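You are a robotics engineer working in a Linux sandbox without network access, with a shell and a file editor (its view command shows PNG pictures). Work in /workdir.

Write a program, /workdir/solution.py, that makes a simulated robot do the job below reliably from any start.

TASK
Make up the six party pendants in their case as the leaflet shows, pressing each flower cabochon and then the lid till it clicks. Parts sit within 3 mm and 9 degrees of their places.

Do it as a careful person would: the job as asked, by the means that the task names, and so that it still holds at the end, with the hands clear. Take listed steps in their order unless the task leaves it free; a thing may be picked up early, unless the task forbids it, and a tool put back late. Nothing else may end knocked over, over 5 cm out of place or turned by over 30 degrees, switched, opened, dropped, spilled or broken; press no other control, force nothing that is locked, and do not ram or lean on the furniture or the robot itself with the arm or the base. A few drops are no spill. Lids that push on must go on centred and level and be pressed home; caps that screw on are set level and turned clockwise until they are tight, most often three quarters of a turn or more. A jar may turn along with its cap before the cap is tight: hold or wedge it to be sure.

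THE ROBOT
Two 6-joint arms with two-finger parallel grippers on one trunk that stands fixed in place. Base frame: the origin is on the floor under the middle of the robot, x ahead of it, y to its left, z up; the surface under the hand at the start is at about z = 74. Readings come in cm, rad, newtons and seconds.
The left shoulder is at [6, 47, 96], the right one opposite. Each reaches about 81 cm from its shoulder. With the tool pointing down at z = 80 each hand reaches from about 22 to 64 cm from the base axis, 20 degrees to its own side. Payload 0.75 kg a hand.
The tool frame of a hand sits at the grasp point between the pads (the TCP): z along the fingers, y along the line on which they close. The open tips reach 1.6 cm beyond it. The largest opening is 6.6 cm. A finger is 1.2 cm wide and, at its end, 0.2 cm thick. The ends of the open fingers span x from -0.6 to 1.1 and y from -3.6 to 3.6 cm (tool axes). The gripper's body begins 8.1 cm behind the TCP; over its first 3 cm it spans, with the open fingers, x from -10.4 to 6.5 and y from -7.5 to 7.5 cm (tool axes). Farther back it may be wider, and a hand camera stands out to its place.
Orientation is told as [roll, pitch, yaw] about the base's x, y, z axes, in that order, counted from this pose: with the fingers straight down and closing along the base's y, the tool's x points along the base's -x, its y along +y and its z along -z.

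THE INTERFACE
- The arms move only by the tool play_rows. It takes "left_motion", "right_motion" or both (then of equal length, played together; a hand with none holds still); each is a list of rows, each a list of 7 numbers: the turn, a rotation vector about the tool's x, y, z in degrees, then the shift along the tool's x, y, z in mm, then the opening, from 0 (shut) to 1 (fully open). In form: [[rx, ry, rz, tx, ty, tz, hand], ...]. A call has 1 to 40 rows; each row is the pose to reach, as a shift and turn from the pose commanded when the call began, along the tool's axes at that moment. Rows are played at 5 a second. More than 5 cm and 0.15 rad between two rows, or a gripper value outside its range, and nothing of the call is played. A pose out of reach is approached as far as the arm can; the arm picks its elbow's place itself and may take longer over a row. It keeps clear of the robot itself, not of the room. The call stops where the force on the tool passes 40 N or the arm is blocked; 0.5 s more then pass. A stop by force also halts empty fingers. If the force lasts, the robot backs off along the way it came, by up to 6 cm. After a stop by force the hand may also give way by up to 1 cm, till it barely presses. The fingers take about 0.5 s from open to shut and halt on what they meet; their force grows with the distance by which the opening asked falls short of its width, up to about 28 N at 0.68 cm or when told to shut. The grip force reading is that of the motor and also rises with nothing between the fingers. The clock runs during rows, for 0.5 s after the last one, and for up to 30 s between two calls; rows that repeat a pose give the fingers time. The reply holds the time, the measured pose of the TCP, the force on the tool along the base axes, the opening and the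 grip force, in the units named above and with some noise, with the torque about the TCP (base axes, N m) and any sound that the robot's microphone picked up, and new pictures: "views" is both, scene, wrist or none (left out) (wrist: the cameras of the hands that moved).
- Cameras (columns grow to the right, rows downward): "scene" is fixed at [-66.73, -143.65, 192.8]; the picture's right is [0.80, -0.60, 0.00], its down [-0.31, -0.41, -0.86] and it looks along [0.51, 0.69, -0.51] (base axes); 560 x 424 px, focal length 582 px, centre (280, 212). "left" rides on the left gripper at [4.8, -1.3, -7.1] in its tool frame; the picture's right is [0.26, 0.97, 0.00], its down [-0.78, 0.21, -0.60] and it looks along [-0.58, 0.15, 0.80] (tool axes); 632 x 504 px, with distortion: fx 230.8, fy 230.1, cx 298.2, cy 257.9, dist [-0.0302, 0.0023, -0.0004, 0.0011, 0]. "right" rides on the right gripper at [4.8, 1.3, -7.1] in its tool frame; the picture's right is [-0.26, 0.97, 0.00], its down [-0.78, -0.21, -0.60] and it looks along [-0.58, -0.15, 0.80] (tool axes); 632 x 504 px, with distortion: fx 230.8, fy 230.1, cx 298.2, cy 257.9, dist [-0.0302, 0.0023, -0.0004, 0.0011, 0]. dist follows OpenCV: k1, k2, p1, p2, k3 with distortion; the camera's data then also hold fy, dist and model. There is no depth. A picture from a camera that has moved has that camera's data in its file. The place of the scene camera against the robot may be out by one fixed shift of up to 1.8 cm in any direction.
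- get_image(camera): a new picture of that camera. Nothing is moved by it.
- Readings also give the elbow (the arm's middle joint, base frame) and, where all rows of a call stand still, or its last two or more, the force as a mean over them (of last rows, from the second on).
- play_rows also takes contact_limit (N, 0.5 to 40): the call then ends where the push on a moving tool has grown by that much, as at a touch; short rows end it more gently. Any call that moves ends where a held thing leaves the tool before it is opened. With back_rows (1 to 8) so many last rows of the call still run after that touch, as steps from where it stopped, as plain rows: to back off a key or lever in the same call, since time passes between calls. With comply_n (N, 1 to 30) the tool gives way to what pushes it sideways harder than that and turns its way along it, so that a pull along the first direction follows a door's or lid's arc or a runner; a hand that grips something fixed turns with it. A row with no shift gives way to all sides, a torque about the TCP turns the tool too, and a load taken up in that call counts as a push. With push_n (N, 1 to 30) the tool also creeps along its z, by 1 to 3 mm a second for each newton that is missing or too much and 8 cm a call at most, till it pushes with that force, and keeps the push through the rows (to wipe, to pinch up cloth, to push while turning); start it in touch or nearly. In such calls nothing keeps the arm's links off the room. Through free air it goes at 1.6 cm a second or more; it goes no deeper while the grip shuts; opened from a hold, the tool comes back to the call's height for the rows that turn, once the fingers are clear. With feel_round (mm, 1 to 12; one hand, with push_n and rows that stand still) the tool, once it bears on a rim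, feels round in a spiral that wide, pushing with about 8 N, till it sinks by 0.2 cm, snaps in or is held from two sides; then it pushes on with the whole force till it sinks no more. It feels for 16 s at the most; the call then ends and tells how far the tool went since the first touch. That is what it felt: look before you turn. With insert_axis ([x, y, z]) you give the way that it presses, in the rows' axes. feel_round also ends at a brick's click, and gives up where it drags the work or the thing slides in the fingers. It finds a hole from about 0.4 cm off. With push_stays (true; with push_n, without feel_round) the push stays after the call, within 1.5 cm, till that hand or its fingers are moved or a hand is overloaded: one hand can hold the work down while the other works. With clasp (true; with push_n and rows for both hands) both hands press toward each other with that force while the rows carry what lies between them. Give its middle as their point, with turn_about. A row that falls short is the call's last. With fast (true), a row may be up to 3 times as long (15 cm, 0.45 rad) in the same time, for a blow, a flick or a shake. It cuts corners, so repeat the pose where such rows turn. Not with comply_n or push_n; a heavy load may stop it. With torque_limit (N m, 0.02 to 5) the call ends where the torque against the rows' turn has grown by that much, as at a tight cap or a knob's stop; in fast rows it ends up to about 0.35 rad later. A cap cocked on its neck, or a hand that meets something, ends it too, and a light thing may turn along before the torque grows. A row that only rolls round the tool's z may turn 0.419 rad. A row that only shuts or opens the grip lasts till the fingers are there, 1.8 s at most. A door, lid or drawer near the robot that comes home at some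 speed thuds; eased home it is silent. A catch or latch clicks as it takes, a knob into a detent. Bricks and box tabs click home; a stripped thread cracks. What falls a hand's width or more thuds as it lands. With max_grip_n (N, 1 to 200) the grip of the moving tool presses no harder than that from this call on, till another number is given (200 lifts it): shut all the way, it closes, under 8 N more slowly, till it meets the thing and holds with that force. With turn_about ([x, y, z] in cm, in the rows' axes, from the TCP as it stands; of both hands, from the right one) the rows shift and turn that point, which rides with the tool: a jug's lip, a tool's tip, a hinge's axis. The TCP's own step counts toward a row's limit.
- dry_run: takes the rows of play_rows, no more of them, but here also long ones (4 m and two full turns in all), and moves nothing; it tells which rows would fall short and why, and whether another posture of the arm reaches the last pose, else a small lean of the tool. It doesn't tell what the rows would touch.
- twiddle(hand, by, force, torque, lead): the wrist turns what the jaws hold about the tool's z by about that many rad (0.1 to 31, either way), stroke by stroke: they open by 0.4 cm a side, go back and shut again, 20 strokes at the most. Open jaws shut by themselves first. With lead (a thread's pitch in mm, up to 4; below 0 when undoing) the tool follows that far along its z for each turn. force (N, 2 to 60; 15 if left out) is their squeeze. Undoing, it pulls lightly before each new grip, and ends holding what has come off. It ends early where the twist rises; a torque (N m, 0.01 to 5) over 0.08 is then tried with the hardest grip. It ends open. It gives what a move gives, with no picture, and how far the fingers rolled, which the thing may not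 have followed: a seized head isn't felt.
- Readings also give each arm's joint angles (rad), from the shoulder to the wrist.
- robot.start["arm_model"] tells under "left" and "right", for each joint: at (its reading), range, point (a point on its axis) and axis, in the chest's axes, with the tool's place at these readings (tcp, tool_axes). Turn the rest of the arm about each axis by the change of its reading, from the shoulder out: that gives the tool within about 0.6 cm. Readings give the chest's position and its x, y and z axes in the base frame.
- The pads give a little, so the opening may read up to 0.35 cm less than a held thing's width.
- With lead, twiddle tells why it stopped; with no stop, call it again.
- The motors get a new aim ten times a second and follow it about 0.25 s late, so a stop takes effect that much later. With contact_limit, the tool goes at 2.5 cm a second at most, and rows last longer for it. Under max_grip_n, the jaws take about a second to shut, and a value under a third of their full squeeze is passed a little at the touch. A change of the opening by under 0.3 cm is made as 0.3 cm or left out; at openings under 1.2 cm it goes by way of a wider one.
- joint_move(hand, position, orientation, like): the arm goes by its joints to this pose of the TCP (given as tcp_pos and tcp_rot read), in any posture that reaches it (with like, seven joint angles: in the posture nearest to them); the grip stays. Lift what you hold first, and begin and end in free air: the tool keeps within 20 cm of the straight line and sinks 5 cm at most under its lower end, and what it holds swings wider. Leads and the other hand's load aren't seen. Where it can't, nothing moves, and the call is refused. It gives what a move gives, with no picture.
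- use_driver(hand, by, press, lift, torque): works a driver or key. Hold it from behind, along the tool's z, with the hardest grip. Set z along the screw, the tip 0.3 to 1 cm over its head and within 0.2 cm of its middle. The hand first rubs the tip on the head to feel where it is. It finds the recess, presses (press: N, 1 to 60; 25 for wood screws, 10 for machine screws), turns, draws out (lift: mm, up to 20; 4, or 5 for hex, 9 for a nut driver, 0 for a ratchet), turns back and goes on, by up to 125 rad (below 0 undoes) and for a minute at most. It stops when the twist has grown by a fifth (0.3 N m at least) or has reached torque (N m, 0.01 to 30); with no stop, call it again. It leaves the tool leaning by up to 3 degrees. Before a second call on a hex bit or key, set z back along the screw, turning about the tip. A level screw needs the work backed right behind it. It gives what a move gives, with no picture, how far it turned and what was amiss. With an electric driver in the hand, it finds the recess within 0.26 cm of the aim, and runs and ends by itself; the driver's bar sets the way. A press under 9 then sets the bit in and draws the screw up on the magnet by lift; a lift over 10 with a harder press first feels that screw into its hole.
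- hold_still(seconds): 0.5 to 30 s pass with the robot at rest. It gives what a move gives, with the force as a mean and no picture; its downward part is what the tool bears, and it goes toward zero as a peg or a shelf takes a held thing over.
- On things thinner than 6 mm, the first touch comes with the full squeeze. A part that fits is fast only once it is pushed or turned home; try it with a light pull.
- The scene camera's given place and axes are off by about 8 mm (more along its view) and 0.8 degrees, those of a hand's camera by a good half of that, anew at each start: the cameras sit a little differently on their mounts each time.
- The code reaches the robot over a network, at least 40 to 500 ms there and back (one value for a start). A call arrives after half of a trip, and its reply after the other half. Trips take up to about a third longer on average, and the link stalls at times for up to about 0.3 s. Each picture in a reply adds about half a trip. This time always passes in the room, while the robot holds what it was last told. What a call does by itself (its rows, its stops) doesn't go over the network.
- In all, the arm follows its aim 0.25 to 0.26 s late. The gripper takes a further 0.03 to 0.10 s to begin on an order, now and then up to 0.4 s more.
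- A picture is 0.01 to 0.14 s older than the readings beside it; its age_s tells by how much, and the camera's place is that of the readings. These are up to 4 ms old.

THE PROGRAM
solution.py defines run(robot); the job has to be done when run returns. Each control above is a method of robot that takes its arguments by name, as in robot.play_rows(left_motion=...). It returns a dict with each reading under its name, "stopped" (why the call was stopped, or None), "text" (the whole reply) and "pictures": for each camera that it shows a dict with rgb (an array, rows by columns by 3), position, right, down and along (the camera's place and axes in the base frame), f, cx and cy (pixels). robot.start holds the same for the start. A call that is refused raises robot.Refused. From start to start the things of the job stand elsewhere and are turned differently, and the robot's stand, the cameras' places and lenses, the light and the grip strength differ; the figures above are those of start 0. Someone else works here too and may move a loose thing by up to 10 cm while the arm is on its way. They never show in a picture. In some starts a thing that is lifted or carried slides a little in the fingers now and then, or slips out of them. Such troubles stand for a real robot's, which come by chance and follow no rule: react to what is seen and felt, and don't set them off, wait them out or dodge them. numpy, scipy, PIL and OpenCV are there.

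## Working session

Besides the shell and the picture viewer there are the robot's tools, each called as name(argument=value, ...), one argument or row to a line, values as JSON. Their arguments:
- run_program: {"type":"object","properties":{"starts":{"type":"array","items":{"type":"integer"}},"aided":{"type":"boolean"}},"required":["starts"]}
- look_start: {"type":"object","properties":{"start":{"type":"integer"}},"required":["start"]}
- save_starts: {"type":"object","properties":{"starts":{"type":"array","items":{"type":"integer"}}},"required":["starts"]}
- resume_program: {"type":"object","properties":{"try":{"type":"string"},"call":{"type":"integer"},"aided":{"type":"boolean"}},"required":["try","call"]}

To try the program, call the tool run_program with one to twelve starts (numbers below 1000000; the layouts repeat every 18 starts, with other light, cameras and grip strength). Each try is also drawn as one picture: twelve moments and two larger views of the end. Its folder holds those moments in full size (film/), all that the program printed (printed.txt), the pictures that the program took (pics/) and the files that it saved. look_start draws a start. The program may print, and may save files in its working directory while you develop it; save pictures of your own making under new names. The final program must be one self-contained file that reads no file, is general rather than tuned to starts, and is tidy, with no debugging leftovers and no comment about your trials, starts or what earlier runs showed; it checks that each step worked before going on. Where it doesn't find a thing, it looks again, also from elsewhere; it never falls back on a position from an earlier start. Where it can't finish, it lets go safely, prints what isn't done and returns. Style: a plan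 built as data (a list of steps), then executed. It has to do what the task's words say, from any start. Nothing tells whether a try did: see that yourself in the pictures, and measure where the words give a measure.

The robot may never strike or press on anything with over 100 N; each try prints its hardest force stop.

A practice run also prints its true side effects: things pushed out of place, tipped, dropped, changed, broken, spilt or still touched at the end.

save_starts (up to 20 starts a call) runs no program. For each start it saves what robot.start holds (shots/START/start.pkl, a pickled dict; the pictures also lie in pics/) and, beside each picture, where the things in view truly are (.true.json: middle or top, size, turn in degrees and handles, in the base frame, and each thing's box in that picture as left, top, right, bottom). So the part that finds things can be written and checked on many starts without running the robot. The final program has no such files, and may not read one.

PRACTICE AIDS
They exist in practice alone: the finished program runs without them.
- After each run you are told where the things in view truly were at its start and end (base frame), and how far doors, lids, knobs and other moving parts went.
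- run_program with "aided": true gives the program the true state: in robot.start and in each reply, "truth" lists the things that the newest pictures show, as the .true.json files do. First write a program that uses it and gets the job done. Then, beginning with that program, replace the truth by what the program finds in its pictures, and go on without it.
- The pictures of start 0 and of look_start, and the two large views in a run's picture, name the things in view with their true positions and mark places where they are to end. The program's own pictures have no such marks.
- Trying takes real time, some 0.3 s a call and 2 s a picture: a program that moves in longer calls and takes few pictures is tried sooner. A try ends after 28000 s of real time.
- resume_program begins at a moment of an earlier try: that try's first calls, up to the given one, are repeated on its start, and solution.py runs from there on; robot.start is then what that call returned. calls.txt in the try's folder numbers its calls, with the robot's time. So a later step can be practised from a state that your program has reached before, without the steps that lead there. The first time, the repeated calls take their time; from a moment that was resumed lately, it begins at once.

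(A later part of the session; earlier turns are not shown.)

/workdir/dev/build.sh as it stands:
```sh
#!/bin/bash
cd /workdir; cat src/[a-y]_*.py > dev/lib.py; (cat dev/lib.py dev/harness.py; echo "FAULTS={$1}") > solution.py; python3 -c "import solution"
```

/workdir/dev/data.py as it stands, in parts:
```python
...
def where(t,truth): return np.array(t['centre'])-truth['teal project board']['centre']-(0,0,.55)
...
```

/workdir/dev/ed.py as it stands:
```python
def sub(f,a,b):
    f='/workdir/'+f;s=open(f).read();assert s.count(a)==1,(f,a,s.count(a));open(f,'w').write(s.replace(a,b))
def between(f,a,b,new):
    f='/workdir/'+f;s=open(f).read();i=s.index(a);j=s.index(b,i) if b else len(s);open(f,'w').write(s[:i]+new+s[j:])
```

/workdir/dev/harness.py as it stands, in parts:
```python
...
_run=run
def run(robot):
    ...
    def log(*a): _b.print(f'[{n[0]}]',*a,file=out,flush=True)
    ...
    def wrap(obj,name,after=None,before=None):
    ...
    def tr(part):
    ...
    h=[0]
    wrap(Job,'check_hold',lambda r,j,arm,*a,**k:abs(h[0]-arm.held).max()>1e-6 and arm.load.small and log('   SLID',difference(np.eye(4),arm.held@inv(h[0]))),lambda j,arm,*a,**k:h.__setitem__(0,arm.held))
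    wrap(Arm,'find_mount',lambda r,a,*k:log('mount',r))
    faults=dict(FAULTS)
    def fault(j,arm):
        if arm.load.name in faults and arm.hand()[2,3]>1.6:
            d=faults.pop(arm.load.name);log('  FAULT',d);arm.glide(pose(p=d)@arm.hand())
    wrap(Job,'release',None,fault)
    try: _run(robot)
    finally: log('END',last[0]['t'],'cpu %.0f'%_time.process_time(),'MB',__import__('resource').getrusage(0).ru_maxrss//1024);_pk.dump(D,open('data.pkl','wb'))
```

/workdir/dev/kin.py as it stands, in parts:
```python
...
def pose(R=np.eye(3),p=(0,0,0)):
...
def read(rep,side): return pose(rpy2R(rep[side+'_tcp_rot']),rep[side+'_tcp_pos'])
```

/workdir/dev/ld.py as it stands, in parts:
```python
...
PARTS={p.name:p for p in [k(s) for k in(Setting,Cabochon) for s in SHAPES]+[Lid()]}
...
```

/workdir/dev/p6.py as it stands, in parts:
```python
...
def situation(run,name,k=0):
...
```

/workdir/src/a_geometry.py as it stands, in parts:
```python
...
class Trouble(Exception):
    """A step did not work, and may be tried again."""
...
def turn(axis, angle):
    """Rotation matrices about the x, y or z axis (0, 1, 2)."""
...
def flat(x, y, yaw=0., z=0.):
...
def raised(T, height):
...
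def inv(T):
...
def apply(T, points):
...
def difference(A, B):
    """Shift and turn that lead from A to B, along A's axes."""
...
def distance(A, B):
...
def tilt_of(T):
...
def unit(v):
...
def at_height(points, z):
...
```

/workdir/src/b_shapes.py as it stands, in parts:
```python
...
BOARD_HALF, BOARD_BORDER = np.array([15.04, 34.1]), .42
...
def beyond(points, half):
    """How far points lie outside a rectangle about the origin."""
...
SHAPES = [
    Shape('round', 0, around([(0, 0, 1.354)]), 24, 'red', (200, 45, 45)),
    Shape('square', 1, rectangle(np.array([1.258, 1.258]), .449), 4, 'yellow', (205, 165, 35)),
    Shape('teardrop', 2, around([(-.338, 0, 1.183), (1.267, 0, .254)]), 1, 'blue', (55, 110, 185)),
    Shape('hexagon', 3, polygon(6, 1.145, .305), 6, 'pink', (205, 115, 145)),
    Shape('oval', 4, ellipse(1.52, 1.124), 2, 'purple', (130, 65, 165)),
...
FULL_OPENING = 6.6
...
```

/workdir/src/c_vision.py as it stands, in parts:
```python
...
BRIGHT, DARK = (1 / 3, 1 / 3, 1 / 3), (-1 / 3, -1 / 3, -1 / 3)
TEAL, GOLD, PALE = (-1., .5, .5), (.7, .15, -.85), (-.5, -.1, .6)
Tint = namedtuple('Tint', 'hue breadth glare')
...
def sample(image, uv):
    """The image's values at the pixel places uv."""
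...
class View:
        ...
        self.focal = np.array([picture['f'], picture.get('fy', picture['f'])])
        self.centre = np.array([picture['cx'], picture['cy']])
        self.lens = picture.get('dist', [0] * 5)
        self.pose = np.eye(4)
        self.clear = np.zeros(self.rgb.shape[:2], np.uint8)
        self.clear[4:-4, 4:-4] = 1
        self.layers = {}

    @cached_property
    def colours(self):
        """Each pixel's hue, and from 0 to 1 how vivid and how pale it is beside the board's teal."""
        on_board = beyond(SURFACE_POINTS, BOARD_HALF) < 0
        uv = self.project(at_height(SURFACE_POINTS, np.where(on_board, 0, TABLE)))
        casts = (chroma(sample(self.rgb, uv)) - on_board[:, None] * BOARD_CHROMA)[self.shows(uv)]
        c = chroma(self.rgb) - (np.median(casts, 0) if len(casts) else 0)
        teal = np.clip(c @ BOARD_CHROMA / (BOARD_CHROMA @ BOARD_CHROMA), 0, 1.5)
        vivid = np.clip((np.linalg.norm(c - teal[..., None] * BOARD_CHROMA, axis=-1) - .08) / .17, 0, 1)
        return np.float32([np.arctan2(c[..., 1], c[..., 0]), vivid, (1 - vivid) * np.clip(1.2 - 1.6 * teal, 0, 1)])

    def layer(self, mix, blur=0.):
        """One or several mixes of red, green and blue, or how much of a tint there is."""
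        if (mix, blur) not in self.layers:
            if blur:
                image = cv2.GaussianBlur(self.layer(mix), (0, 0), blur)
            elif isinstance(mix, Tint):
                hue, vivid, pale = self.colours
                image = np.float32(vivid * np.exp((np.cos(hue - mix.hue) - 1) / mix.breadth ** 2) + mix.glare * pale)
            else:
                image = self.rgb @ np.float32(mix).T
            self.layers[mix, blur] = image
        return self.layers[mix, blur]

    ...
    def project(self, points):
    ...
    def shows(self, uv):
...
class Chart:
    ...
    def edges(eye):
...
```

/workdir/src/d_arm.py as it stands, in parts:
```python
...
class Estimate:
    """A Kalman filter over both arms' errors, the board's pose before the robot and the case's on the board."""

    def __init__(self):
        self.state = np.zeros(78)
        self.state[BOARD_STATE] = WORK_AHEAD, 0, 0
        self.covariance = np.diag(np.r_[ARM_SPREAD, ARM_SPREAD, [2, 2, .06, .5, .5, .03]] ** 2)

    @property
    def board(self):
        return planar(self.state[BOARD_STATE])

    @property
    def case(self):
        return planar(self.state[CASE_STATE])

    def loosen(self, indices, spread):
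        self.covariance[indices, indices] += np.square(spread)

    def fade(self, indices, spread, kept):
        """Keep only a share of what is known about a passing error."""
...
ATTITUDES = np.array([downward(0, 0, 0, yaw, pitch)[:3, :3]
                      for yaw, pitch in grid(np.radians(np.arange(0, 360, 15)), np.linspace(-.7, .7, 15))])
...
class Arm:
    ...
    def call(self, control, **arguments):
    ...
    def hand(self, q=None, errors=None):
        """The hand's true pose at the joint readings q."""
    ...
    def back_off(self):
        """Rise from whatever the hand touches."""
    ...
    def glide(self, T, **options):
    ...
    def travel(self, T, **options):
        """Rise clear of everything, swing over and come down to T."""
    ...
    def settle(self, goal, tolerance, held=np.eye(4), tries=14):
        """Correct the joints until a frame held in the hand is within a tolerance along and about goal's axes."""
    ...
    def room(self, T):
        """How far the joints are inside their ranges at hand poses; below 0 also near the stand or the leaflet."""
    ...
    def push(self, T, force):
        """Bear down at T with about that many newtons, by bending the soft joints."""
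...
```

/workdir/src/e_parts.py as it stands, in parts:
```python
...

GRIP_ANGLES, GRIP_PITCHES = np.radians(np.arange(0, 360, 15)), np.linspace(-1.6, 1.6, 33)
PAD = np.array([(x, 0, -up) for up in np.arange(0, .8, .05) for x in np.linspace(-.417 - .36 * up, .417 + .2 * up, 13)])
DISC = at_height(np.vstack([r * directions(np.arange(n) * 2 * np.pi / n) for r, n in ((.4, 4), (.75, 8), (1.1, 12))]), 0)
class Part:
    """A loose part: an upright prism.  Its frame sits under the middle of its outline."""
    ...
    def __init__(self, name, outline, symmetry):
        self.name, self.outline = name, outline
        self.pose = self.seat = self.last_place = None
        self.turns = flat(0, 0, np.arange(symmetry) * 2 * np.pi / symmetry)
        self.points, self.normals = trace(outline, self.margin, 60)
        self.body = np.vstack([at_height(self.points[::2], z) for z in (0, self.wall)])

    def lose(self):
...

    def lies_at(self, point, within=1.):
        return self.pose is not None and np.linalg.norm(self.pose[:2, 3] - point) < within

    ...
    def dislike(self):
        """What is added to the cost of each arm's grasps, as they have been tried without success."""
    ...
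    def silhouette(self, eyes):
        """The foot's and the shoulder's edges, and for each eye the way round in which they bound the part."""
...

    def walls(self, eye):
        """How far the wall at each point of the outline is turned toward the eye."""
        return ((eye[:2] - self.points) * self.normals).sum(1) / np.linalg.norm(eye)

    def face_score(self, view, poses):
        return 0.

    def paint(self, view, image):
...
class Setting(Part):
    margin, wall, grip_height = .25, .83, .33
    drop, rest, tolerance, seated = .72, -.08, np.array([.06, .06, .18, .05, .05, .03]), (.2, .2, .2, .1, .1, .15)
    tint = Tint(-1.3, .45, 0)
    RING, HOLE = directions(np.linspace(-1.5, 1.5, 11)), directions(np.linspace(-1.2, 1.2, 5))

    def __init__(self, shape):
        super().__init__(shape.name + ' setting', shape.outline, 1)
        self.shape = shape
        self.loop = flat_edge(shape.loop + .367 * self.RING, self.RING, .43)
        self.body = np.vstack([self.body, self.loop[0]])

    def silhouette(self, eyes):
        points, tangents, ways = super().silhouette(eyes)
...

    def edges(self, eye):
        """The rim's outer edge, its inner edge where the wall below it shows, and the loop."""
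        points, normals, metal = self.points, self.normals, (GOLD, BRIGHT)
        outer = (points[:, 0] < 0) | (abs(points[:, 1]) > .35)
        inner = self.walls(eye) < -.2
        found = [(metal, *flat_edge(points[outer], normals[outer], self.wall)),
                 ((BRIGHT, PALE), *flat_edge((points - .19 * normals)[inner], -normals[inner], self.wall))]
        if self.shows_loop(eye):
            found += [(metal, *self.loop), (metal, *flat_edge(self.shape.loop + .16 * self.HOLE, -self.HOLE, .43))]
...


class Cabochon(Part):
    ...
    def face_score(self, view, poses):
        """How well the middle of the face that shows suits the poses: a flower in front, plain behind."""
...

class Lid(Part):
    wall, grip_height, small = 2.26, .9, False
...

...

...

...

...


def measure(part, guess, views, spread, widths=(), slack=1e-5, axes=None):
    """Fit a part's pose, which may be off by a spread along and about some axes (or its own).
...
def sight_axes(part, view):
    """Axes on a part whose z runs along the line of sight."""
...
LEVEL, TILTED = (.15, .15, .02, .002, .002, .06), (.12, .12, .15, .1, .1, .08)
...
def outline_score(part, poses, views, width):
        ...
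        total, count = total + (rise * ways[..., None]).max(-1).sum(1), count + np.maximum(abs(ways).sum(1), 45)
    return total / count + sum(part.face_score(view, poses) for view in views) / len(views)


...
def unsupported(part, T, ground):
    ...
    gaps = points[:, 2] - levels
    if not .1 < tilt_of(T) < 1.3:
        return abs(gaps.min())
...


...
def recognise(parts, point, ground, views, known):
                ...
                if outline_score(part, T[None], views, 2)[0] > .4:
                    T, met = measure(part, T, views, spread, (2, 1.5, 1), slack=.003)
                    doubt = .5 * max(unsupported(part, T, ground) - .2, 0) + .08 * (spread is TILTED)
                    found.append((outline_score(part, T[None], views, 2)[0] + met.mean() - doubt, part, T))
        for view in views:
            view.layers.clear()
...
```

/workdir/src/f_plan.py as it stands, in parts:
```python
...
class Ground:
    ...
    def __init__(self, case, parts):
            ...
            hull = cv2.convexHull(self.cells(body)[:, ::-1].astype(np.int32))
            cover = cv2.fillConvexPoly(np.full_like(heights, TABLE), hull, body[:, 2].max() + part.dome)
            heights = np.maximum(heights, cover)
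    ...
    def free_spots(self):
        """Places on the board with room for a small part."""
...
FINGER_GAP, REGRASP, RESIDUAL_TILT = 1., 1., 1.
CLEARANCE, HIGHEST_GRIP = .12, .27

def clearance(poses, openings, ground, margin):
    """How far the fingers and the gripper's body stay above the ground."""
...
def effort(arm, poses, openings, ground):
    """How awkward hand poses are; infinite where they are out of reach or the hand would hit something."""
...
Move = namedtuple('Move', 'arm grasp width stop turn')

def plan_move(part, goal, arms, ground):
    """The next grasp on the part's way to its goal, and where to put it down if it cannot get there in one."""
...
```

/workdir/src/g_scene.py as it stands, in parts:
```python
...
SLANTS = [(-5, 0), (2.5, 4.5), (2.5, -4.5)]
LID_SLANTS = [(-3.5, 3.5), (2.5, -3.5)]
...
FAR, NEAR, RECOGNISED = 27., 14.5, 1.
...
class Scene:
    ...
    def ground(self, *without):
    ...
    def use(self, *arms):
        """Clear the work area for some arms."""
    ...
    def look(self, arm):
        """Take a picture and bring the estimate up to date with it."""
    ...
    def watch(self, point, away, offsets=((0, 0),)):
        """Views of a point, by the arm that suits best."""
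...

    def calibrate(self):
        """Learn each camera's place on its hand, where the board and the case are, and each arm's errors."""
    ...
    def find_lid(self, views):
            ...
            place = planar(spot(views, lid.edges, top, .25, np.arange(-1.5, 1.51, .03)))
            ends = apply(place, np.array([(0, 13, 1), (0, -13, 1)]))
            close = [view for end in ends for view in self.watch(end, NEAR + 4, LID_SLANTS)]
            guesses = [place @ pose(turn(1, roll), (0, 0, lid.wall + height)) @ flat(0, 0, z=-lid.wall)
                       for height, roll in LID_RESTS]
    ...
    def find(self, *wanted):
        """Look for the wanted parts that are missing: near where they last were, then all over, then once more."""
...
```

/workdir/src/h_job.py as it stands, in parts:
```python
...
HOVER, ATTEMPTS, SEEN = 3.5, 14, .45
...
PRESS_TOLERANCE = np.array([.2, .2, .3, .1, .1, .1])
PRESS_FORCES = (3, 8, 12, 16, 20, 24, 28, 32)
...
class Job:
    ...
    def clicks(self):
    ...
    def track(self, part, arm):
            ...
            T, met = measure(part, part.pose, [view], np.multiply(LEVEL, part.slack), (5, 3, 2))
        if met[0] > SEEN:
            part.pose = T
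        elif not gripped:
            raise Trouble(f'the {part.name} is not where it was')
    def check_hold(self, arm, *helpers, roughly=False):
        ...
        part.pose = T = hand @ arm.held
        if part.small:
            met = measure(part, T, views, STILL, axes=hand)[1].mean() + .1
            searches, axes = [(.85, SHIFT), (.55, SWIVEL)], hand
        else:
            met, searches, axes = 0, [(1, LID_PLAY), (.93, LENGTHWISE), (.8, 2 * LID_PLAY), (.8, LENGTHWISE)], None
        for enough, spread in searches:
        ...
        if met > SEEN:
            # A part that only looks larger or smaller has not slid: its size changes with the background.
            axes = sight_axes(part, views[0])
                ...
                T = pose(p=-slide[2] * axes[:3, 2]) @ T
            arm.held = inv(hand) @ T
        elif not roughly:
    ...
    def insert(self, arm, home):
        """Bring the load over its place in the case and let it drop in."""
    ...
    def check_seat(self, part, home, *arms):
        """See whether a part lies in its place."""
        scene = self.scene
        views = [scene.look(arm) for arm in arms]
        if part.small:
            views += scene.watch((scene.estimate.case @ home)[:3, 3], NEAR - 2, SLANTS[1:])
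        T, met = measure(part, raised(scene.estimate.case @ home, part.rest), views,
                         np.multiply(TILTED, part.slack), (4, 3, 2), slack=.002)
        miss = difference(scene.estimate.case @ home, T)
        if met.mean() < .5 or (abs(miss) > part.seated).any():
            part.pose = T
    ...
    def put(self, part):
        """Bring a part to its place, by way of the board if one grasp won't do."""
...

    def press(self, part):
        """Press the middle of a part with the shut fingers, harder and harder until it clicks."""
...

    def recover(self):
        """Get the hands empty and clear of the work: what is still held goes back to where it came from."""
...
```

```bash
cd /workdir && cat dev/p9.py; python3 - <<'E'
import glob,re,numpy as np
rows=[]
for f in sorted(glob.glob('runs/019*/out.txt')+glob.glob('runs/02[123]*/out.txt')):
    L=open(f).read().split('\n')
    for i,l in enumerate(L):
        if '  plan ' in l:
            ms=[];res='?'
            for m in L[i+1:i+12]:
                if '    m ' in m: ms.append((float(re.findall(r'\[([\d. ]+)\]$',m)[0]),np.linalg.norm([float(x) for x in re.findall(r'\[([-\d. ]+)\]',m)[1].split()[:3]])))
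                if 'picked' in m: res='ok';break
                if 'PRINT' in m: res=m.split(':')[-1][:30];break
            if ms: rows.append((min(m[0] for m in ms[:2]),f[5:17],l.split()[0],l.split()[2],re.findall(r't(\d+)\)',l)[0],[(m[0],round(m[1],2)) for m in ms[:2]],res))
rows.sort(key=lambda r:r[0]);print(len(rows))
for r in rows[:32]: print(*r[1:5],np.array(r[5]).tolist(),r[6])
print([ (r[1],r[2],r[3],r[4],r[6]) for r in rows[32:] if r[6]!='ok'])
E
awk -F'[][]' '$2>=240 && $2<=253' runs/023_start37/out.txt | grep plan; awk -F'[][]' '$2>=750 && $2<=830' runs/023_start52/out.txt | grep -vE "settle True"| cut -c1-200
```

```text
from ld import *
def detail(v):
    g=np.linalg.norm([cv2.Sobel(v.rgb,-1,*d)/8 for d in((1,0),(0,1))],axis=0).max(-1)
    return np.float32(np.clip(g/(v.rgb.max(-1)+60)/.03-.4,0,1))
def marks(p):
    return at_height(np.vstack([p.points[::2]-d*p.normals[::2] for d in (.28,.4)]),0) if isinstance(p,Setting) else .6*DISC
res={'s':[],'c':[]}
for run in sorted(glob.glob('/workdir/runs/01[89]*'))+['/workdir/runs/021_start6','/workdir/runs/021_start3']:
    R=Run(run.split('/')[-1]);E=[e for e in R.E if e[0]=='plan'][0]
    for name,(T,_) in E[2].items():
        if name=='lid' or T is None: continue
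        e=min([e for e in R.E if e[0]=='recog'],key=lambda e:np.linalg.norm(e[1]-T[:2,3]));p=PARTS[name]
        ups=[unit(apply(inv(T),R.view(n).pose[None,:3,3]))[0,2] for n in e[2]]
        vals=[sample(detail(R.view(n)),R.view(n).project(apply(T,marks(p)+(0,0,p.wall*(u>0))))).mean() for n,u in zip(e[2],ups)]
        res['s' if 'sett' in name else 'c'].append((np.mean(vals),run[-11:],name[:6],np.array(vals),np.array(ups)))
    R.c.clear()
for k in res:
    r=sorted(res[k],key=lambda x:x[0]);print(k,len(r),np.percentile([x[0] for x in r],[10,50,90]));[print(*x[1:]) for x in r[:5]]
R=Run('021_start6');e=[e for e in R.E if e[0]=='recog' and abs(e[1]-(3,3)).max()<.1][0];V=[R.view(n) for n in e[2]];p=PARTS['blue cabochon']
from p6 import situation
_,est,arms,part,g=situation('021_start6','blue cabochon',1);part.pose=None
T=recognise([p],np.array([3.75,6.25]),g,V,located(PARTS.values()))[0][2]
print([sample(detail(v),v.project(apply(T,marks(p)+(0,0,p.wall)))).mean() for v in V],[sample(detail(v),v.project(apply(T,at_height(np.vstack([p.points[::2]-d*p.normals[::2] for d in (.28,.4)]),p.wall)))).mean() for v in V])
319
022_start31/ [655] purple 0 [[0.0, 0.0]]  the purple cabochon is not wh
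023_start52/ [797] green 1 [[0.12, 0.44]]  the green cabochon is not whe
019_start8/o [240] hexagon 0 [[0.19, 0.59]]  the hexagon setting is not wh
019_start16/ [1898] lid 1 [[0.32, 0.46]]  the lid is not where it was
019_start14/ [742] green 88 [[0.33, 0.03]]  the green cabochon is not whe
019_start16/ [1422] lid 4 [[0.46, 0.88], [0.34, 0.12]]  the lid is not where it was
019_start16/ [1571] lid 6 [[0.45, 0.25], [0.38, 0.01]]  the lid is not where it was
019_start16/ [839] green 27 [[0.39, 0.27]]  the green cabochon is not whe
023_start52/ [755] green 27 [[0.39, 0.04]]  the green cabochon is not whe
019_start16/ [1590] lid 4 [[0.41, 0.07]]  the lid is not where it was
019_start16/ [1820] lid 1 [[0.46, 0.51], [0.42, 0.05]]  the lid is not where it was
019_start16/ [1673] lid 3 [[0.43, 0.09]]  the lid is not where it was
019_start16/ [1745] lid 3 [[0.43, 0.1]]  the lid is not where it was
023_start43/ [612] pink 25 [[0.47, 0.41], [0.47, 0.04]]  the fingers did not close on 
023_start40/ [696] green 42 [[0.49, 0.51], [0.48, 0.29]]  the fingers did not close on 
023_start45/ [743] green 33 [[0.77, 0.05], [0.5, 0.06]] ok
023_start46/ [660] green 34 [[0.57, 0.15], [0.52, 0.04]] ok
019_start16/ [852] green 25 [[0.66, 0.11], [0.54, 0.04]] ok
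019_start14/ [753] green 89 [[0.6, 0.3], [0.55, 0.03]] ok
022_start29/ [728] green 0 [[0.95, 0.04], [0.61, 0.06]] ok
023_start52/ [769] green 22 [[0.69, 0.12], [0.61, 0.02]] ok
019_start10/ [1040] green 33 [[0.63, 0.16], [0.8, 0.02]] ok
023_start40/ [847] green 0 [[0.63, 0.03], [0.67, 0.04]] ok
023_start40/ [800] green 0 [[0.64, 0.05], [0.87, 0.06]] ok
023_start40/ [1001] green 0 [[0.83, 0.05], [0.65, 0.03]] ok
023_start45/ [277] oval 34 [[0.67, 0.07], [0.71, 0.03]] ok
023_start46/ [366] red 0 [[0.93, 0.04], [0.69, 0.04]] ok
022_start29/ [234] square 0 [[0.87, 0.04], [0.7, 0.03]] ok
023_start40/ [738] green 0 [[0.7, 0.12], [0.72, 0.03]] ok
019_start14/ [414] triangle 32 [[0.73, 0.04], [0.77, 0.04]] ok
023_start37/ [731] green 0 [[0.8, 0.1], [0.73, 0.02]] ok
023_start37/ [748] green 0 [[0.82, 0.12], [0.73, 0.03]] ok
[('023_start37/', '[248]', 'hexagon', '32', ' the fingers did not close on '), ('019_start16/', '[1239]', 'lid', '1', ' the fingers did not close on ')]
[248]   plan hexagon setting (15.40 2.35 -0.31 y10 t32) left -120 1.0 h0.68 stop (-13.48 18.18 0.53 y-45 t151) ([59.0, 6.1, 75.2], 157.0, 32)
[750]    push 16 [-0.13 -0.26 -0.13] [6.7, 7.6, 16.7]
[751]    !! right snap None [13.4, 12.6, 19.1] [ 2.83 -8.3   2.36] 0.0
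[751]    push 20 [-0.22 -0.34 -0.2 ] [13.4, 12.6, 19.1]
[752]    push 0 [-0.05 -0.13 -0.1 ] [-0.5, -2.2, 6.0]
[755] DONE press the purple cabochon home t=1449 ([56.2, -4.4, 76.8], -94.0, 0) case [56.6, 4.1, 75.8] (3.16 0.09 0.00 y-0 t0)
[755]   plan green cabochon (16.26 -25.53 -0.83 y166 t27) right -60 -1.0 h0.92 stop (-13.36 -30.21 0.58 y-105 t151) ([70.4, -21.3, 74.8], -49.0, 23)
[758]    m green ca [ 0.01 -0.03  0.03 -0.02 -0.02 -0.01] [0.39]
[758] PRINT put the green cabochon on: the green cabochon is not where it was
[763]   spots [[16, -26]]
[769]   recog [ 16.25 -25.75] [('green ca', 1.79, '(16.50 -25.45 -0.88 y-77 t22)'), ('green ca', 1.78, 22), ('green ca', 1.03, 0)] ([70.4, -21.3, 74.8], -49.0, 23)
[769]   plan green cabochon (16.50 -25.45 -0.88 y-77 t22) right 180 -0.9 h0.81 stop (-13.36 -29.79 0.58 y105 t151) ([70.4, -21.3, 74.8], -49.0, 23)
[772]    m green ca [ 0.02  0.04  0.11 -0.    0.    0.  ] [0.69]
[774]    m green ca [-0.01  0.02  0.01 -0.    0.01 -0.01] [0.61]
[781]    m green ca [ 0.12 -0.05 -0.17 -0.02 -0.24  0.05] [0.37]
[782]   picked 2.73 2.80 [ 0.01 -0.1  -0.04 -0.01 -0.   -0.  ]
[785]    still green ca  [0.05]
[785]    m green ca [-0.03 -0.33 -0.56  0.02  0.   -0.  ] [0.37]
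[785]    m green ca [-0.04  0.13 -0.03  0.01  0.01  0.03] [0.49]
[785]    SLID [ 0.6   0.07  0.19 -0.03 -0.03 -0.01]
[787]   release ([39.6, -26.2, 76.8], 43.0, 24)
[791]   spots [[-14, -31]]
[797]   recog [-13.75 -31.  ] [('green ca', 1.33, '(-13.44 -30.90 0.05 y-104 t1)'), ('green ca', 1.26, 0), ('green ca', 1.25, 0)] ([46.5, -22.1, 75.7], 54.0, 0)
[797]   plan green cabochon (-13.44 -30.90 0.05 y-104 t1) right 120 -0.2 h0.46 direct ([46.5, -22.1, 75.7], 54.0, 0)
[801]    m green ca [ 0.43 -0.07  0.01  0.   -0.   -0.09] [0.12]
[801] PRINT put the green cabochon on: the green cabochon is not where it was
[805]   spots [[-7, -26]]
[811]   recog [ -6.75 -26.25] [('green ca', 1.85, '(-6.68 -26.31 -0.00 y-96 t0)'), ('green ca', 0.62, 77)] ([46.5, -22.1, 75.7], 54.0, 0)
[811]   plan green cabochon (-6.68 -26.31 -0.00 y-96 t0) right -120 -0.2 h0.46 direct ([46.5, -22.1, 75.7], 54.0, 0)
[814]    m green ca [ 0.02  0.   -0.01  0.    0.    0.  ] [0.99]
[816]    m green ca [-0.01  0.    0.02  0.    0.   -0.  ] [0.95]
[820]    m green ca [-0.03  0.02  0.03  0.01  0.02 -0.01] [0.89]
[821]   picked 2.73 2.80 [-0.01 -0.01  0.03 -0.    0.02 -0.  ]
[823]    still green ca  [0.72]
[823]    m green ca [ 0.03 -0.01  0.05  0.01  0.01  0.  ] [0.87]
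[823]    SLID [-0.   -0.01 -0.    0.   -0.02 -0.  ]
[825]    still green ca  [0.97]
```

```bash
cd /workdir && python3 - <<'E'
import sys;sys.path.insert(0,'dev')
from ed import *
c,e,f,g,h,d='src/c_vision.py','src/e_parts.py','src/f_plan.py','src/g_scene.py','src/h_job.py','src/d_arm.py'
sub(c,'''    def layer(self, mix, blur=0.):''','''    @cached_property
    def detail(self):
        """From 0 to 1, how much each pixel differs from its neighbours."""
        slope = np.hypot(*(cv2.Sobel(self.rgb, -1, *order) / 8 for order in ((1, 0), (0, 1)))).max(-1)
        return np.clip(slope / (self.rgb.max(-1) + 60) / .03 - .4, 0, 1)

    def layer(self, mix, blur=0.):''')
sub(e,"""        self.body = np.vstack([at_height(self.points[::2], z) for z in (0, self.wall)])
""","""        self.body = np.vstack([*(at_height(self.points[::2], z) for z in (0, self.wall)), (0, 0, self.wall + self.dome)])
        self.turned_over = pose(turn(0, np.pi), (0, 0, self.wall))
        self.pattern = .6 * DISC[:, :2]
""")
sub(e,'''    def face_score(self, view, poses):
        return 0.
''','''    def face_score(self, T, views):
        """Above 0 where the part faces the way that a pose says: its front is patterned, its back plain."""
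        score = 0
        for view in views:
            up = unit(apply(inv(T), view.pose[None, :3, 3]))[0, 2]
            uv = view.project(apply(T, at_height(self.pattern, self.wall * (up > 0))))
            score += up * np.mean((sample(view.detail, uv) - .22) * view.shows(uv))
        return score
''')
sub(e,"""        self.body = np.vstack([self.body, self.loop[0]])
""","""        self.body = np.vstack([self.body, self.loop[0]])
        self.pattern = np.vstack([self.points - inset * self.normals for inset in (.28, .4)])
""")
between(e,'''    def face_score(self, view, poses):
        """How well the middle''','class Lid','\n')
sub(e,'''    def walls(self, eye):''','''    def edges(self, eye):
        """The edges to be seen from an eye; from the side or from behind, the silhouette."""
        if eye[2] > .3 * np.linalg.norm(eye):
            return self.front_edges(eye)
        points, tangents, ways = self.silhouette(eye)
        return [(self.mix, points[ways != 0], (tangents * ways[:, None])[ways != 0])]

    def walls(self, eye):''')
sub(e,'''    def edges(self, eye):
        """The shoulder, and the foot where the wall shows; from the side or from below, the silhouette."""
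        if eye[2] < .3 * np.linalg.norm(eye):
            points, tangents, ways = self.silhouette(eye)
            return [(self.mix, points[ways != 0], (tangents * ways[:, None])[ways != 0])]
''','''    def front_edges(self, eye):
        """The shoulder, and the foot where the wall shows."""
''')
sub(e,'''    def edges(self, eye):
        """The rim's outer''','''    def front_edges(self, eye):
        """The rim's outer''')
sub(e,"    tint = Tint(-1.3, .45, 0)\n","    mix, tint = (GOLD, BRIGHT), Tint(-1.3, .45, 0)\n")
sub(e,"points, normals, metal = self.points, self.normals, (GOLD, BRIGHT)","points, normals, metal = self.points, self.normals, self.mix")
sub(e,"return total / count + sum(part.face_score(view, poses) for view in views) / len(views)","return total / count")
sub(e,"    if not .1 < tilt_of(T) < 1.3:","    if not .27 < abs(T[2, 2]) < (.995 if T[2, 2] > 0 else .98):")
sub(e,"""                    T, met = measure(part, T, views, spread, (2, 1.5, 1), slack=.003)
""","""                    T, met = measure(part, T, views, spread, (2, 1.5, 1), slack=.003)
                    if part.face_score(T, views) < 0:
                        T, met = measure(part, T @ part.turned_over, views, TILTED, (2, 1.5, 1), slack=.003)
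""")
sub(f,"body[:, 2].max() + part.dome)","body[:, 2].max())")
between(f,"def plan_move(",None,'''def pick_efforts(part, lying, openings, arms, ground):
    """The hand's pose at each grasp, a little higher where the fingers need it, and each arm's effort for it."""
    grasps, _, flaws = part.grasps
    lifts = np.clip(CLEARANCE - clearance(lying @ grasps, openings, ground, 1), 0, HIGHEST_GRIP)
    holds = flat(0, 0, z=lifts) @ lying @ grasps
    efforts = np.array([effort(arm, holds, openings, ground) for arm in arms])
    return holds, efforts + flaws[:, None] * (1 + abs(GRIP_PITCHES)) + 5 * lifts + part.dislike


def detours(part, picks, puts, arms, ground):
    """The best moves that end on the board: (cost, arm and grasp, the hand's pose at the end).

    A part is laid flat there; one that lies face down is rather stood on its edge.
    """
    _, widths, flaws = part.grasps
    spots, count = ground.free_spots(), len(GRIP_ANGLES)
    stops = flat(*spots.T[..., None], GRIP_ANGLES)[:, :, None] @ part.pads
    visits = np.float32([[effort(arm, spot, widths.max() + FINGER_GAP, ground) for spot in stops] for arm in arms])
    # The axes are the arm, the spot, the part's yaw there, the closing angle and the pitch.
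    visits = visits[:, :, np.add.outer(range(count), range(count)) % count]
    onward = puts
    for _ in range(2):
        lying = (visits + np.float32(onward + flaws[:, None])[:, None, None]).min((0, 3, 4))
        ways = visits + lying[..., None, None] + REGRASP
        onward = np.minimum(puts, ways.min((1, 2)))
    tilts = abs(np.subtract.outer(GRIP_PITCHES, GRIP_PITCHES))
    choices = [(ways, np.where(tilts < RESIDUAL_TILT, 2.5 * tilts, np.inf) + 30 * part.face_down)]
    if part.face_down:
        from_above = visits[..., GRIP_PITCHES == 0].min(0)
        from_above[beyond(spots, BOARD_HALF) > -5] = np.inf
        choices.append((visits + from_above, np.where(tilts > 1.35, 20 * abs(tilts - 1.65), np.inf)))
    for ways, tilt_costs in choices:
        total = picks[..., None] + ways.min((1, 2))[:, :, None] + tilt_costs
        a, i, p, laid = np.unravel_index(total.argmin(), total.shape)
        spot, yaw = np.unravel_index(ways[a, :, :, i, laid].argmin(), lying.shape)
        yield total.min(), (a, i, p), stops[spot, (i + yaw) % count, laid]


def plan_move(part, goal, arms, ground):
    """The next grasp on the part's way to its goal, and where to put it down if it cannot get there in one."""
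    grasps, widths, flaws = part.grasps
    openings = np.minimum(widths + FINGER_GAP, FULL_OPENING)[:, None]
    lying = part.pose @ part.turned_over if part.face_down else part.pose
    holds, picks = pick_efforts(part, lying, openings, arms, ground)
    endings = np.array([effort(arm, (goal @ part.turns)[:, None, None] @ grasps, openings, ground) for arm in arms])
    puts = endings.min(1) + 3 * flaws[:, None]
    direct = picks + puts + (np.inf if part.small and tilt_of(part.pose) > LEANING else 0)
    moves = [(direct.min(), np.unravel_index(direct.argmin(), direct.shape), None)]
    if part.small and direct.min() > REGRASP + .3:
        moves += detours(part, picks, puts, arms, ground)
    cost, (a, i, p), stop = min(moves, key=lambda move: move[0])
    if not np.isfinite(cost):
        part.lose()
        raise Trouble(f'no grasp leads the {part.name} to its place')
    part.dislike[a, i] += .5
    return Move(arms[a], inv(part.pose) @ holds[i, p], widths[i], stop, part.turns[endings[a, :, i, p].argmin()])

''')
sub(f,"CLEARANCE, HIGHEST_GRIP = .12, .27","CLEARANCE, HIGHEST_GRIP, LEANING = .12, .27, .12")
sub(e,"np.linspace(-1.6, 1.6, 33)","np.arange(-16, 17) / 10")
sub(e,'''    def lies_at(''','''    @property
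    def face_down(self):
        return tilt_of(self.pose) > 2

    def lies_at(''')
# job
sub(h,"""        if met[0] > SEEN:
            part.pose = T
""","""        if met[0] > SEEN + np.clip(distance(part.pose, T) - .15, 0, .25):
            part.pose = T
""")
between(h,"            # A part that only looks larger","            arm.held = inv(hand) @ T","""            # A part's size seems to change with its background, so little trust is put in how near it looks.
            axes = sight_axes(part, views[0])
            slide = difference(axes, T @ inv(part.pose) @ axes)
            if part.small:
                away = np.clip(slide[2], -.15, .5) * (np.hypot(*slide[:2]) > .08)
                T = pose(p=(away - slide[2]) * axes[:3, 2]) @ T
""")
sub(h,"""        scene = self.scene
        for _ in range(5):
            if part.seat is not None:
                return
            scene.find(part)
""","""        scene = self.scene
        if part.seat is not None:
            return
        if part.pose is not None and tilt_of(part.pose) > LEANING:
            part.lose()  # A leaning part may have slid since it was seen.
        for _ in range(6):
            scene.find(part)
""")
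between(h,"    def press(self, part):","    def recover(",'''    def press_once(self, part, arm, tips):
        """Bear on a part with the shut fingers, harder and harder until it clicks."""
        self.scene.use(arm)
        arm.travel(raised(part.pose @ tips, 2.), grip=4.)
        self.scene.look(arm)
        touch = part.pose @ tips
        arm.glide(raised(touch, .8), grip=0)
        arm.settle(raised(touch, .45), PRESS_TOLERANCE)
        with suppress(Trouble):
            arm.glide(touch)
            for force in PRESS_FORCES:
                if self.clicks() == self.earlier_clicks:
                    arm.push(touch, force)
            arm.push(touch, 0)
            arm.glide(raised(arm.hand(), .6))
        arm.back_off()
        return self.clicks() > self.earlier_clicks

    def press(self, part):
        """Press a part home in its middle; if it does not click, look at it and try in another posture."""
        self.put(part)
        scene = self.scene
        lowest = np.clip(-8 * ATTITUDES[:, 2, 0], -1, 1)[:, None] * .417 * ATTITUDES[:, :, 0]
        tips = pose(ATTITUDES, (0, 0, part.wall + part.dome) - lowest)
        costs = np.array([effort(arm, raised(part.pose @ tips, .5), 0, scene.ground()) + .2 * (arm not in scene.working)
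                          for arm in self.arms])
        for _ in range(3):
            a, k = np.unravel_index(costs.argmin(), costs.shape)
            if self.press_once(part, self.arms[a], tips[k]):
                part.seat = raised(part.seat, -part.rest)
                return
            costs[a] += .3 + (ATTITUDES[:, :, 2] @ ATTITUDES[k, :, 2] > .985)
            self.check_seat(part, raised(part.seat, -part.rest))
        part.lose()
        raise Trouble(f'the {part.name} did not click')

''')
sub(h,"""        if part.small:
            views += scene.watch((scene.estimate.case @ home)[:3, 3], NEAR - 2, SLANTS[1:])
""","""        if part.small:
            views += scene.watch((scene.estimate.case @ home)[:3, 3], NEAR - 2, SLANTS[1:])
        elif not views:
            views = scene.watch_lid(scene.estimate.case @ home)
""")
sub(g,"""            ends = apply(place, np.array([(0, 13, 1), (0, -13, 1)]))
            close = [view for end in ends for view in self.watch(end, NEAR + 4, LID_SLANTS)]
""","""            close = self.watch_lid(place)
""")
sub(g,'''    def calibrate(self):''','''    def watch_lid(self, place):
        ends = apply(place, np.array([(0, 13, 1), (0, -13, 1)]))
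        return [view for end in ends for view in self.watch(end, NEAR + 4, LID_SLANTS)]

    def calibrate(self):''')
sub('dev/harness.py',"    try: _run(robot)","""    flips=set(FLIPS);_fs=Part.face_score;fsl=[]
    def fs(part,T,views):
        s=_fs(part,T,views);fsl.append((part,T,s))
        if part.name in flips and tr(part)[2]>150: flips.discard(part.name);log('  FLIPPED',part.name)
        return -s if part.name in flips else s
    Part.face_score=fs
    def faces(r,parts,point,ground,views,known):
        if r: log('   face %.2f'%_fs(r[0][1],r[0][2],views))
    wrap(g,'recognise',faces)
    try: _run(robot)""")
E
sed -i 's/echo "FAULTS={$1}"/echo "FAULTS={$1};FLIPS=[$2]"/' dev/build.sh; dev/build.sh; grep -n "body" src/*.py | cut -c1-150
cat > dev/r6.py <<'E'
from p6 import *
import time
for run in ('023_start37','023_start52','023_start41'):
  for name in PARTS:
    if name=='lid': continue
    R,est,arms,part,g=situation(run,name);part.pose=raised(part.pose,part.dome)@part.turned_over;part.dislike[:]=0
    try: m=plan_move(part,raised(est.case@part.shape.recess,.7+.33*('cab' in name)),arms,g)
    except Trouble as t: print(t);continue
    E=m.stop@inv(m.grasp);H=part.pose@m.grasp
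    print(run,name[:8],part.pose[:3,3],'%.0f'%np.degrees(tilt_of(part.pose)),m.arm.side,'pick pitch %.2f lay %.2f'%(np.arcsin(H[2,0]),np.arcsin(m.stop[2,0])),m.stop[:2,3],'end tilt %.0f'%np.degrees(tilt_of(E)),'room %.2f %.2f'%(m.arm.room(H),m.arm.room(m.stop)))
E
cd dev; time python3 r6.py
```

```text
src/c_vision.py:85:        """Mark what the convex body round some points in the camera's frame covers."""
src/d_arm.py:49:# The corners of the fingers, of the camera and of the gripper's body, in the hand's frame.
src/e_parts.py:18:        self.body = np.vstack([*(at_height(self.points[::2], z) for z in (0, self.wall)), (0, 0, self.wall + self.dome)])
src/e_parts.py:66:            body = abs(self.body[:, :2] @ R - middle)
src/e_parts.py:67:            over_loop = (body[2 * len(self.points[::2]):] * (1, -1) > (width / 2 + .05, -1.1)).all(1).any()
src/e_parts.py:103:        cv2.fillConvexPoly(image, cv2.convexHull(view.project(apply(self.pose, self.body)).astype(np.int32)), 1)
src/e_parts.py:116:        self.body = np.vstack([self.body, self.loop[0]])
src/e_parts.py:279:        heights = ground(places + ahead * directions(way)) - (R[:, 2] @ part.body.T).min(1) - sunk
src/e_parts.py:285:    points = apply(T, np.vstack([part.body, DISC]))
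src/f_plan.py:12:            body = apply(part.pose, part.body)
src/f_plan.py:13:            hull = cv2.convexHull(self.cells(body)[:, ::-1].astype(np.int32))
src/f_plan.py:14:            cover = cv2.fillConvexPoly(np.full_like(heights, TABLE), hull, body[:, 2].max())
src/f_plan.py:40:    """How far the fingers and the gripper's body stay above the ground."""
src/f_plan.py:42:    body = np.broadcast_to(HAND_CORNERS[-12:], (*poses.shape[:-2], 12, 3))
src/f_plan.py:43:    points = apply(poses, np.concatenate([fingers, fingers * (1, -1, 1), body], -2))
src/g_scene.py:60:            view.hide(apply(inv(arm.mount) @ arm.held, arm.load.body), 6)
src/h_job.py:104:        lowest = min(apply(stop @ arm.held, part.body)[:, 2].min(), apply(stop, FINGER_POINTS)[:, 2].min() - .1)
023_start37 round se [-9.3  25.53  0.82] 180 left pick pitch -0.80 lay 0.80 [-9.55 20.6 ] end tilt 88 room 0.30 0.48
023_start37 square s [-14.99  32.85   0.81] 180 left pick pitch 0.70 lay -0.90 [-9.74 20.67] end tilt 88 room 0.57 0.30
023_start37 teardrop [-14.81   8.62   0.79] 180 left pick pitch 0.70 lay -0.90 [-9.82 20.73] end tilt 88 room 0.35 0.31
023_start37 hexagon  [15.84  2.35  0.39] 148 left pick pitch -0.56 lay 0.50 [-9.73 20.82] end tilt 88 room 0.16 0.63
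023_start37 oval set [15.69 14.99  0.44] 142 left pick pitch -0.52 lay 0.50 [-9.48 21.25] end tilt 88 room 0.30 0.59
023_start37 triangle [ 2.83 22.53  0.83] 180 left pick pitch 0.70 lay -0.90 [-8.49 20.67] end tilt 88 room 0.15 0.33
023_start37 red cabo [  5.6  -29.24   1.14] 180 right pick pitch -0.80 lay 0.80 [ -9.44 -26.6 ] end tilt 88 room 0.35 0.40
023_start37 yellow c [-12.4  -33.19   1.16] 180 right pick pitch 0.80 lay -0.80 [ -9.64 -26.65] end tilt 88 room 0.39 0.39
023_start37 blue cab [-16.46 -20.96   0.05] 180 right pick pitch 0.70 lay -0.90 [ -7.15 -26.63] end tilt 88 room 0.36 0.36
023_start37 pink cab [ 11.58 -11.03   1.11] 180 right pick pitch -0.80 lay 0.80 [ -9.44 -26.6 ] end tilt 88 room 0.16 0.40
023_start37 purple c [ -8.19 -23.44   1.15] 180 right pick pitch 0.80 lay -0.80 [ -9.64 -26.65] end tilt 88 room 0.45 0.38
023_start37 green ca [-16.38  -6.54   0.03] 180 right pick pitch 0.70 lay -0.90 [ -9.74 -26.67] end tilt 88 room 0.07 0.36
023_start52 round se [-16.15  14.01   0.29] 152 left pick pitch 0.50 lay -0.70 [-9.7  20.73] end tilt 88 room 0.49 0.44
023_start52 square s [11.7  16.07  0.83] 179 left pick pitch -0.81 lay 0.80 [-9.65 23.61] end tilt 88 room 0.16 0.46
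023_start52 teardrop [-14.41  20.03   0.79] 180 left pick pitch -0.80 lay 0.80 [-9.55 20.6 ] end tilt 88 room 0.34 0.53
023_start52 hexagon  [-0.82 31.35  0.81] 180 left pick pitch -0.80 lay 0.80 [-9.55 20.6 ] end tilt 88 room 0.48 0.53
023_start52 oval set [-6.79 28.74  0.81] 180 left pick pitch 0.80 lay -0.80 [-9.73 20.7 ] end tilt 88 room 0.22 0.39
023_start52 triangle [15.72 26.26  0.43] 135 left pick pitch 0.45 lay -0.40 [-9.55 21.16] end tilt 88 room 0.11 0.44
023_start52 red cabo [  5.42 -32.54   1.09] 180 right pick pitch -0.80 lay 0.80 [ -9.19 -27.21] end tilt 88 room 0.38 0.50
023_start52 yellow c [-13.81 -35.84   0.04] 180 right pick pitch -0.80 lay 0.80 [ -9.19 -27.21] end tilt 88 room 0.33 0.50
023_start52 blue cab [  6.02 -21.84   1.13] 179 right pick pitch -0.80 lay 0.80 [ -9.19 -27.21] end tilt 88 room 0.28 0.50
023_start52 pink cab [-14.79 -16.53   1.15] 180 right pick pitch -0.80 lay 0.80 [ -9.44 -26.6 ] end tilt 88 room 0.29 0.35
023_start52 purple c [ -3.1  -39.     0.01] 180 right pick pitch -0.80 lay 0.80 [ -9.44 -26.6 ] end tilt 88 room 0.38 0.35
023_start52 green ca [ 16.64 -25.63   0.19] 153 right pick pitch -0.57 lay 0.60 [ -9.55 -26.68] end tilt 88 room 0.10 0.38
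023_start41 round se [-13.9   10.26   0.76] 180 left pick pitch -0.80 lay 0.80 [-9.55 20.6 ] end tilt 88 room 0.48 0.53
023_start41 square s [-14.41  30.95   0.83] 180 left pick pitch 0.70 lay -0.90 [-9.74 20.67] end tilt 88 room 0.54 0.37
023_start41 teardrop [14.49 -6.22  0.83] 180 left pick pitch -0.80 lay 0.80 [-9.55 20.6 ] end tilt 88 room 0.00 0.53
023_start41 hexagon  [-14.29  -0.05   0.81] 180 left pick pitch -0.79 lay 0.80 [-9.55 20.6 ] end tilt 88 room 0.39 0.53
023_start41 oval set [12.91 -0.55  0.87] 180 left pick pitch -0.79 lay 0.80 [-9.55 20.6 ] end tilt 88 room 0.10 0.53
023_start41 triangle [13.81 10.14  0.79] 180 left pick pitch -0.80 lay 0.80 [-9.55 20.6 ] end tilt 88 room 0.18 0.53
023_start41 red cabo [  8.65 -37.61  -0.  ] 180 right pick pitch -0.80 lay 0.80 [ -9.44 -26.6 ] end tilt 88 room 0.37 0.31
023_start41 yellow c [-13.57 -35.04   0.47] 139 right pick pitch 0.48 lay -0.40 [ -9.59 -26.84] end tilt 88 room 0.55 0.40
023_start41 blue cab [ 14.84 -32.48   1.13] 180 right pick pitch -0.80 lay 0.80 [ -9.19 -27.21] end tilt 88 room 0.18 0.48
023_start41 pink cab [  6.7  -22.16   1.09] 180 right pick pitch -0.80 lay 0.80 [ -9.14 -27.  ] end tilt 88 room 0.18 0.35
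023_start41 purple c [ -5.78 -30.55   1.08] 180 right pick pitch -0.80 lay 0.80 [ -9.55 -26.59] end tilt 88 room 0.46 0.44
023_start41 green ca [ 13.09 -16.56   1.11] 180 right pick pitch 0.70 lay -0.90 [ -9.28 -27.27] end tilt 88 room 0.06 0.37
real	1m24.836s
user	1m11.523s
sys	0m3.254s
```

```bash
cd /workdir && python3 - <<'E'
import sys;sys.path.insert(0,'dev')
from ed import *
h='src/h_job.py'
sub(h,"""            part.pose = T
            if met.mean() < .7:
""","""            part.pose, part.seat = T, None
            if met.mean() < .7:
""")
sub('dev/harness.py',"flips=set(FLIPS);","""names=[s.name+' setting' for s in SHAPES]+[s.colour+' cabochon' for s in SHAPES];start=int(__import__('os').getcwd().split('start')[-1]) if FLIPS else 0
    flips={names[(start+k)%12] for k in FLIPS};log('flips',flips);""")
E
dev/build.sh "" "0,3,6,9"
```

```text
(no output)
```

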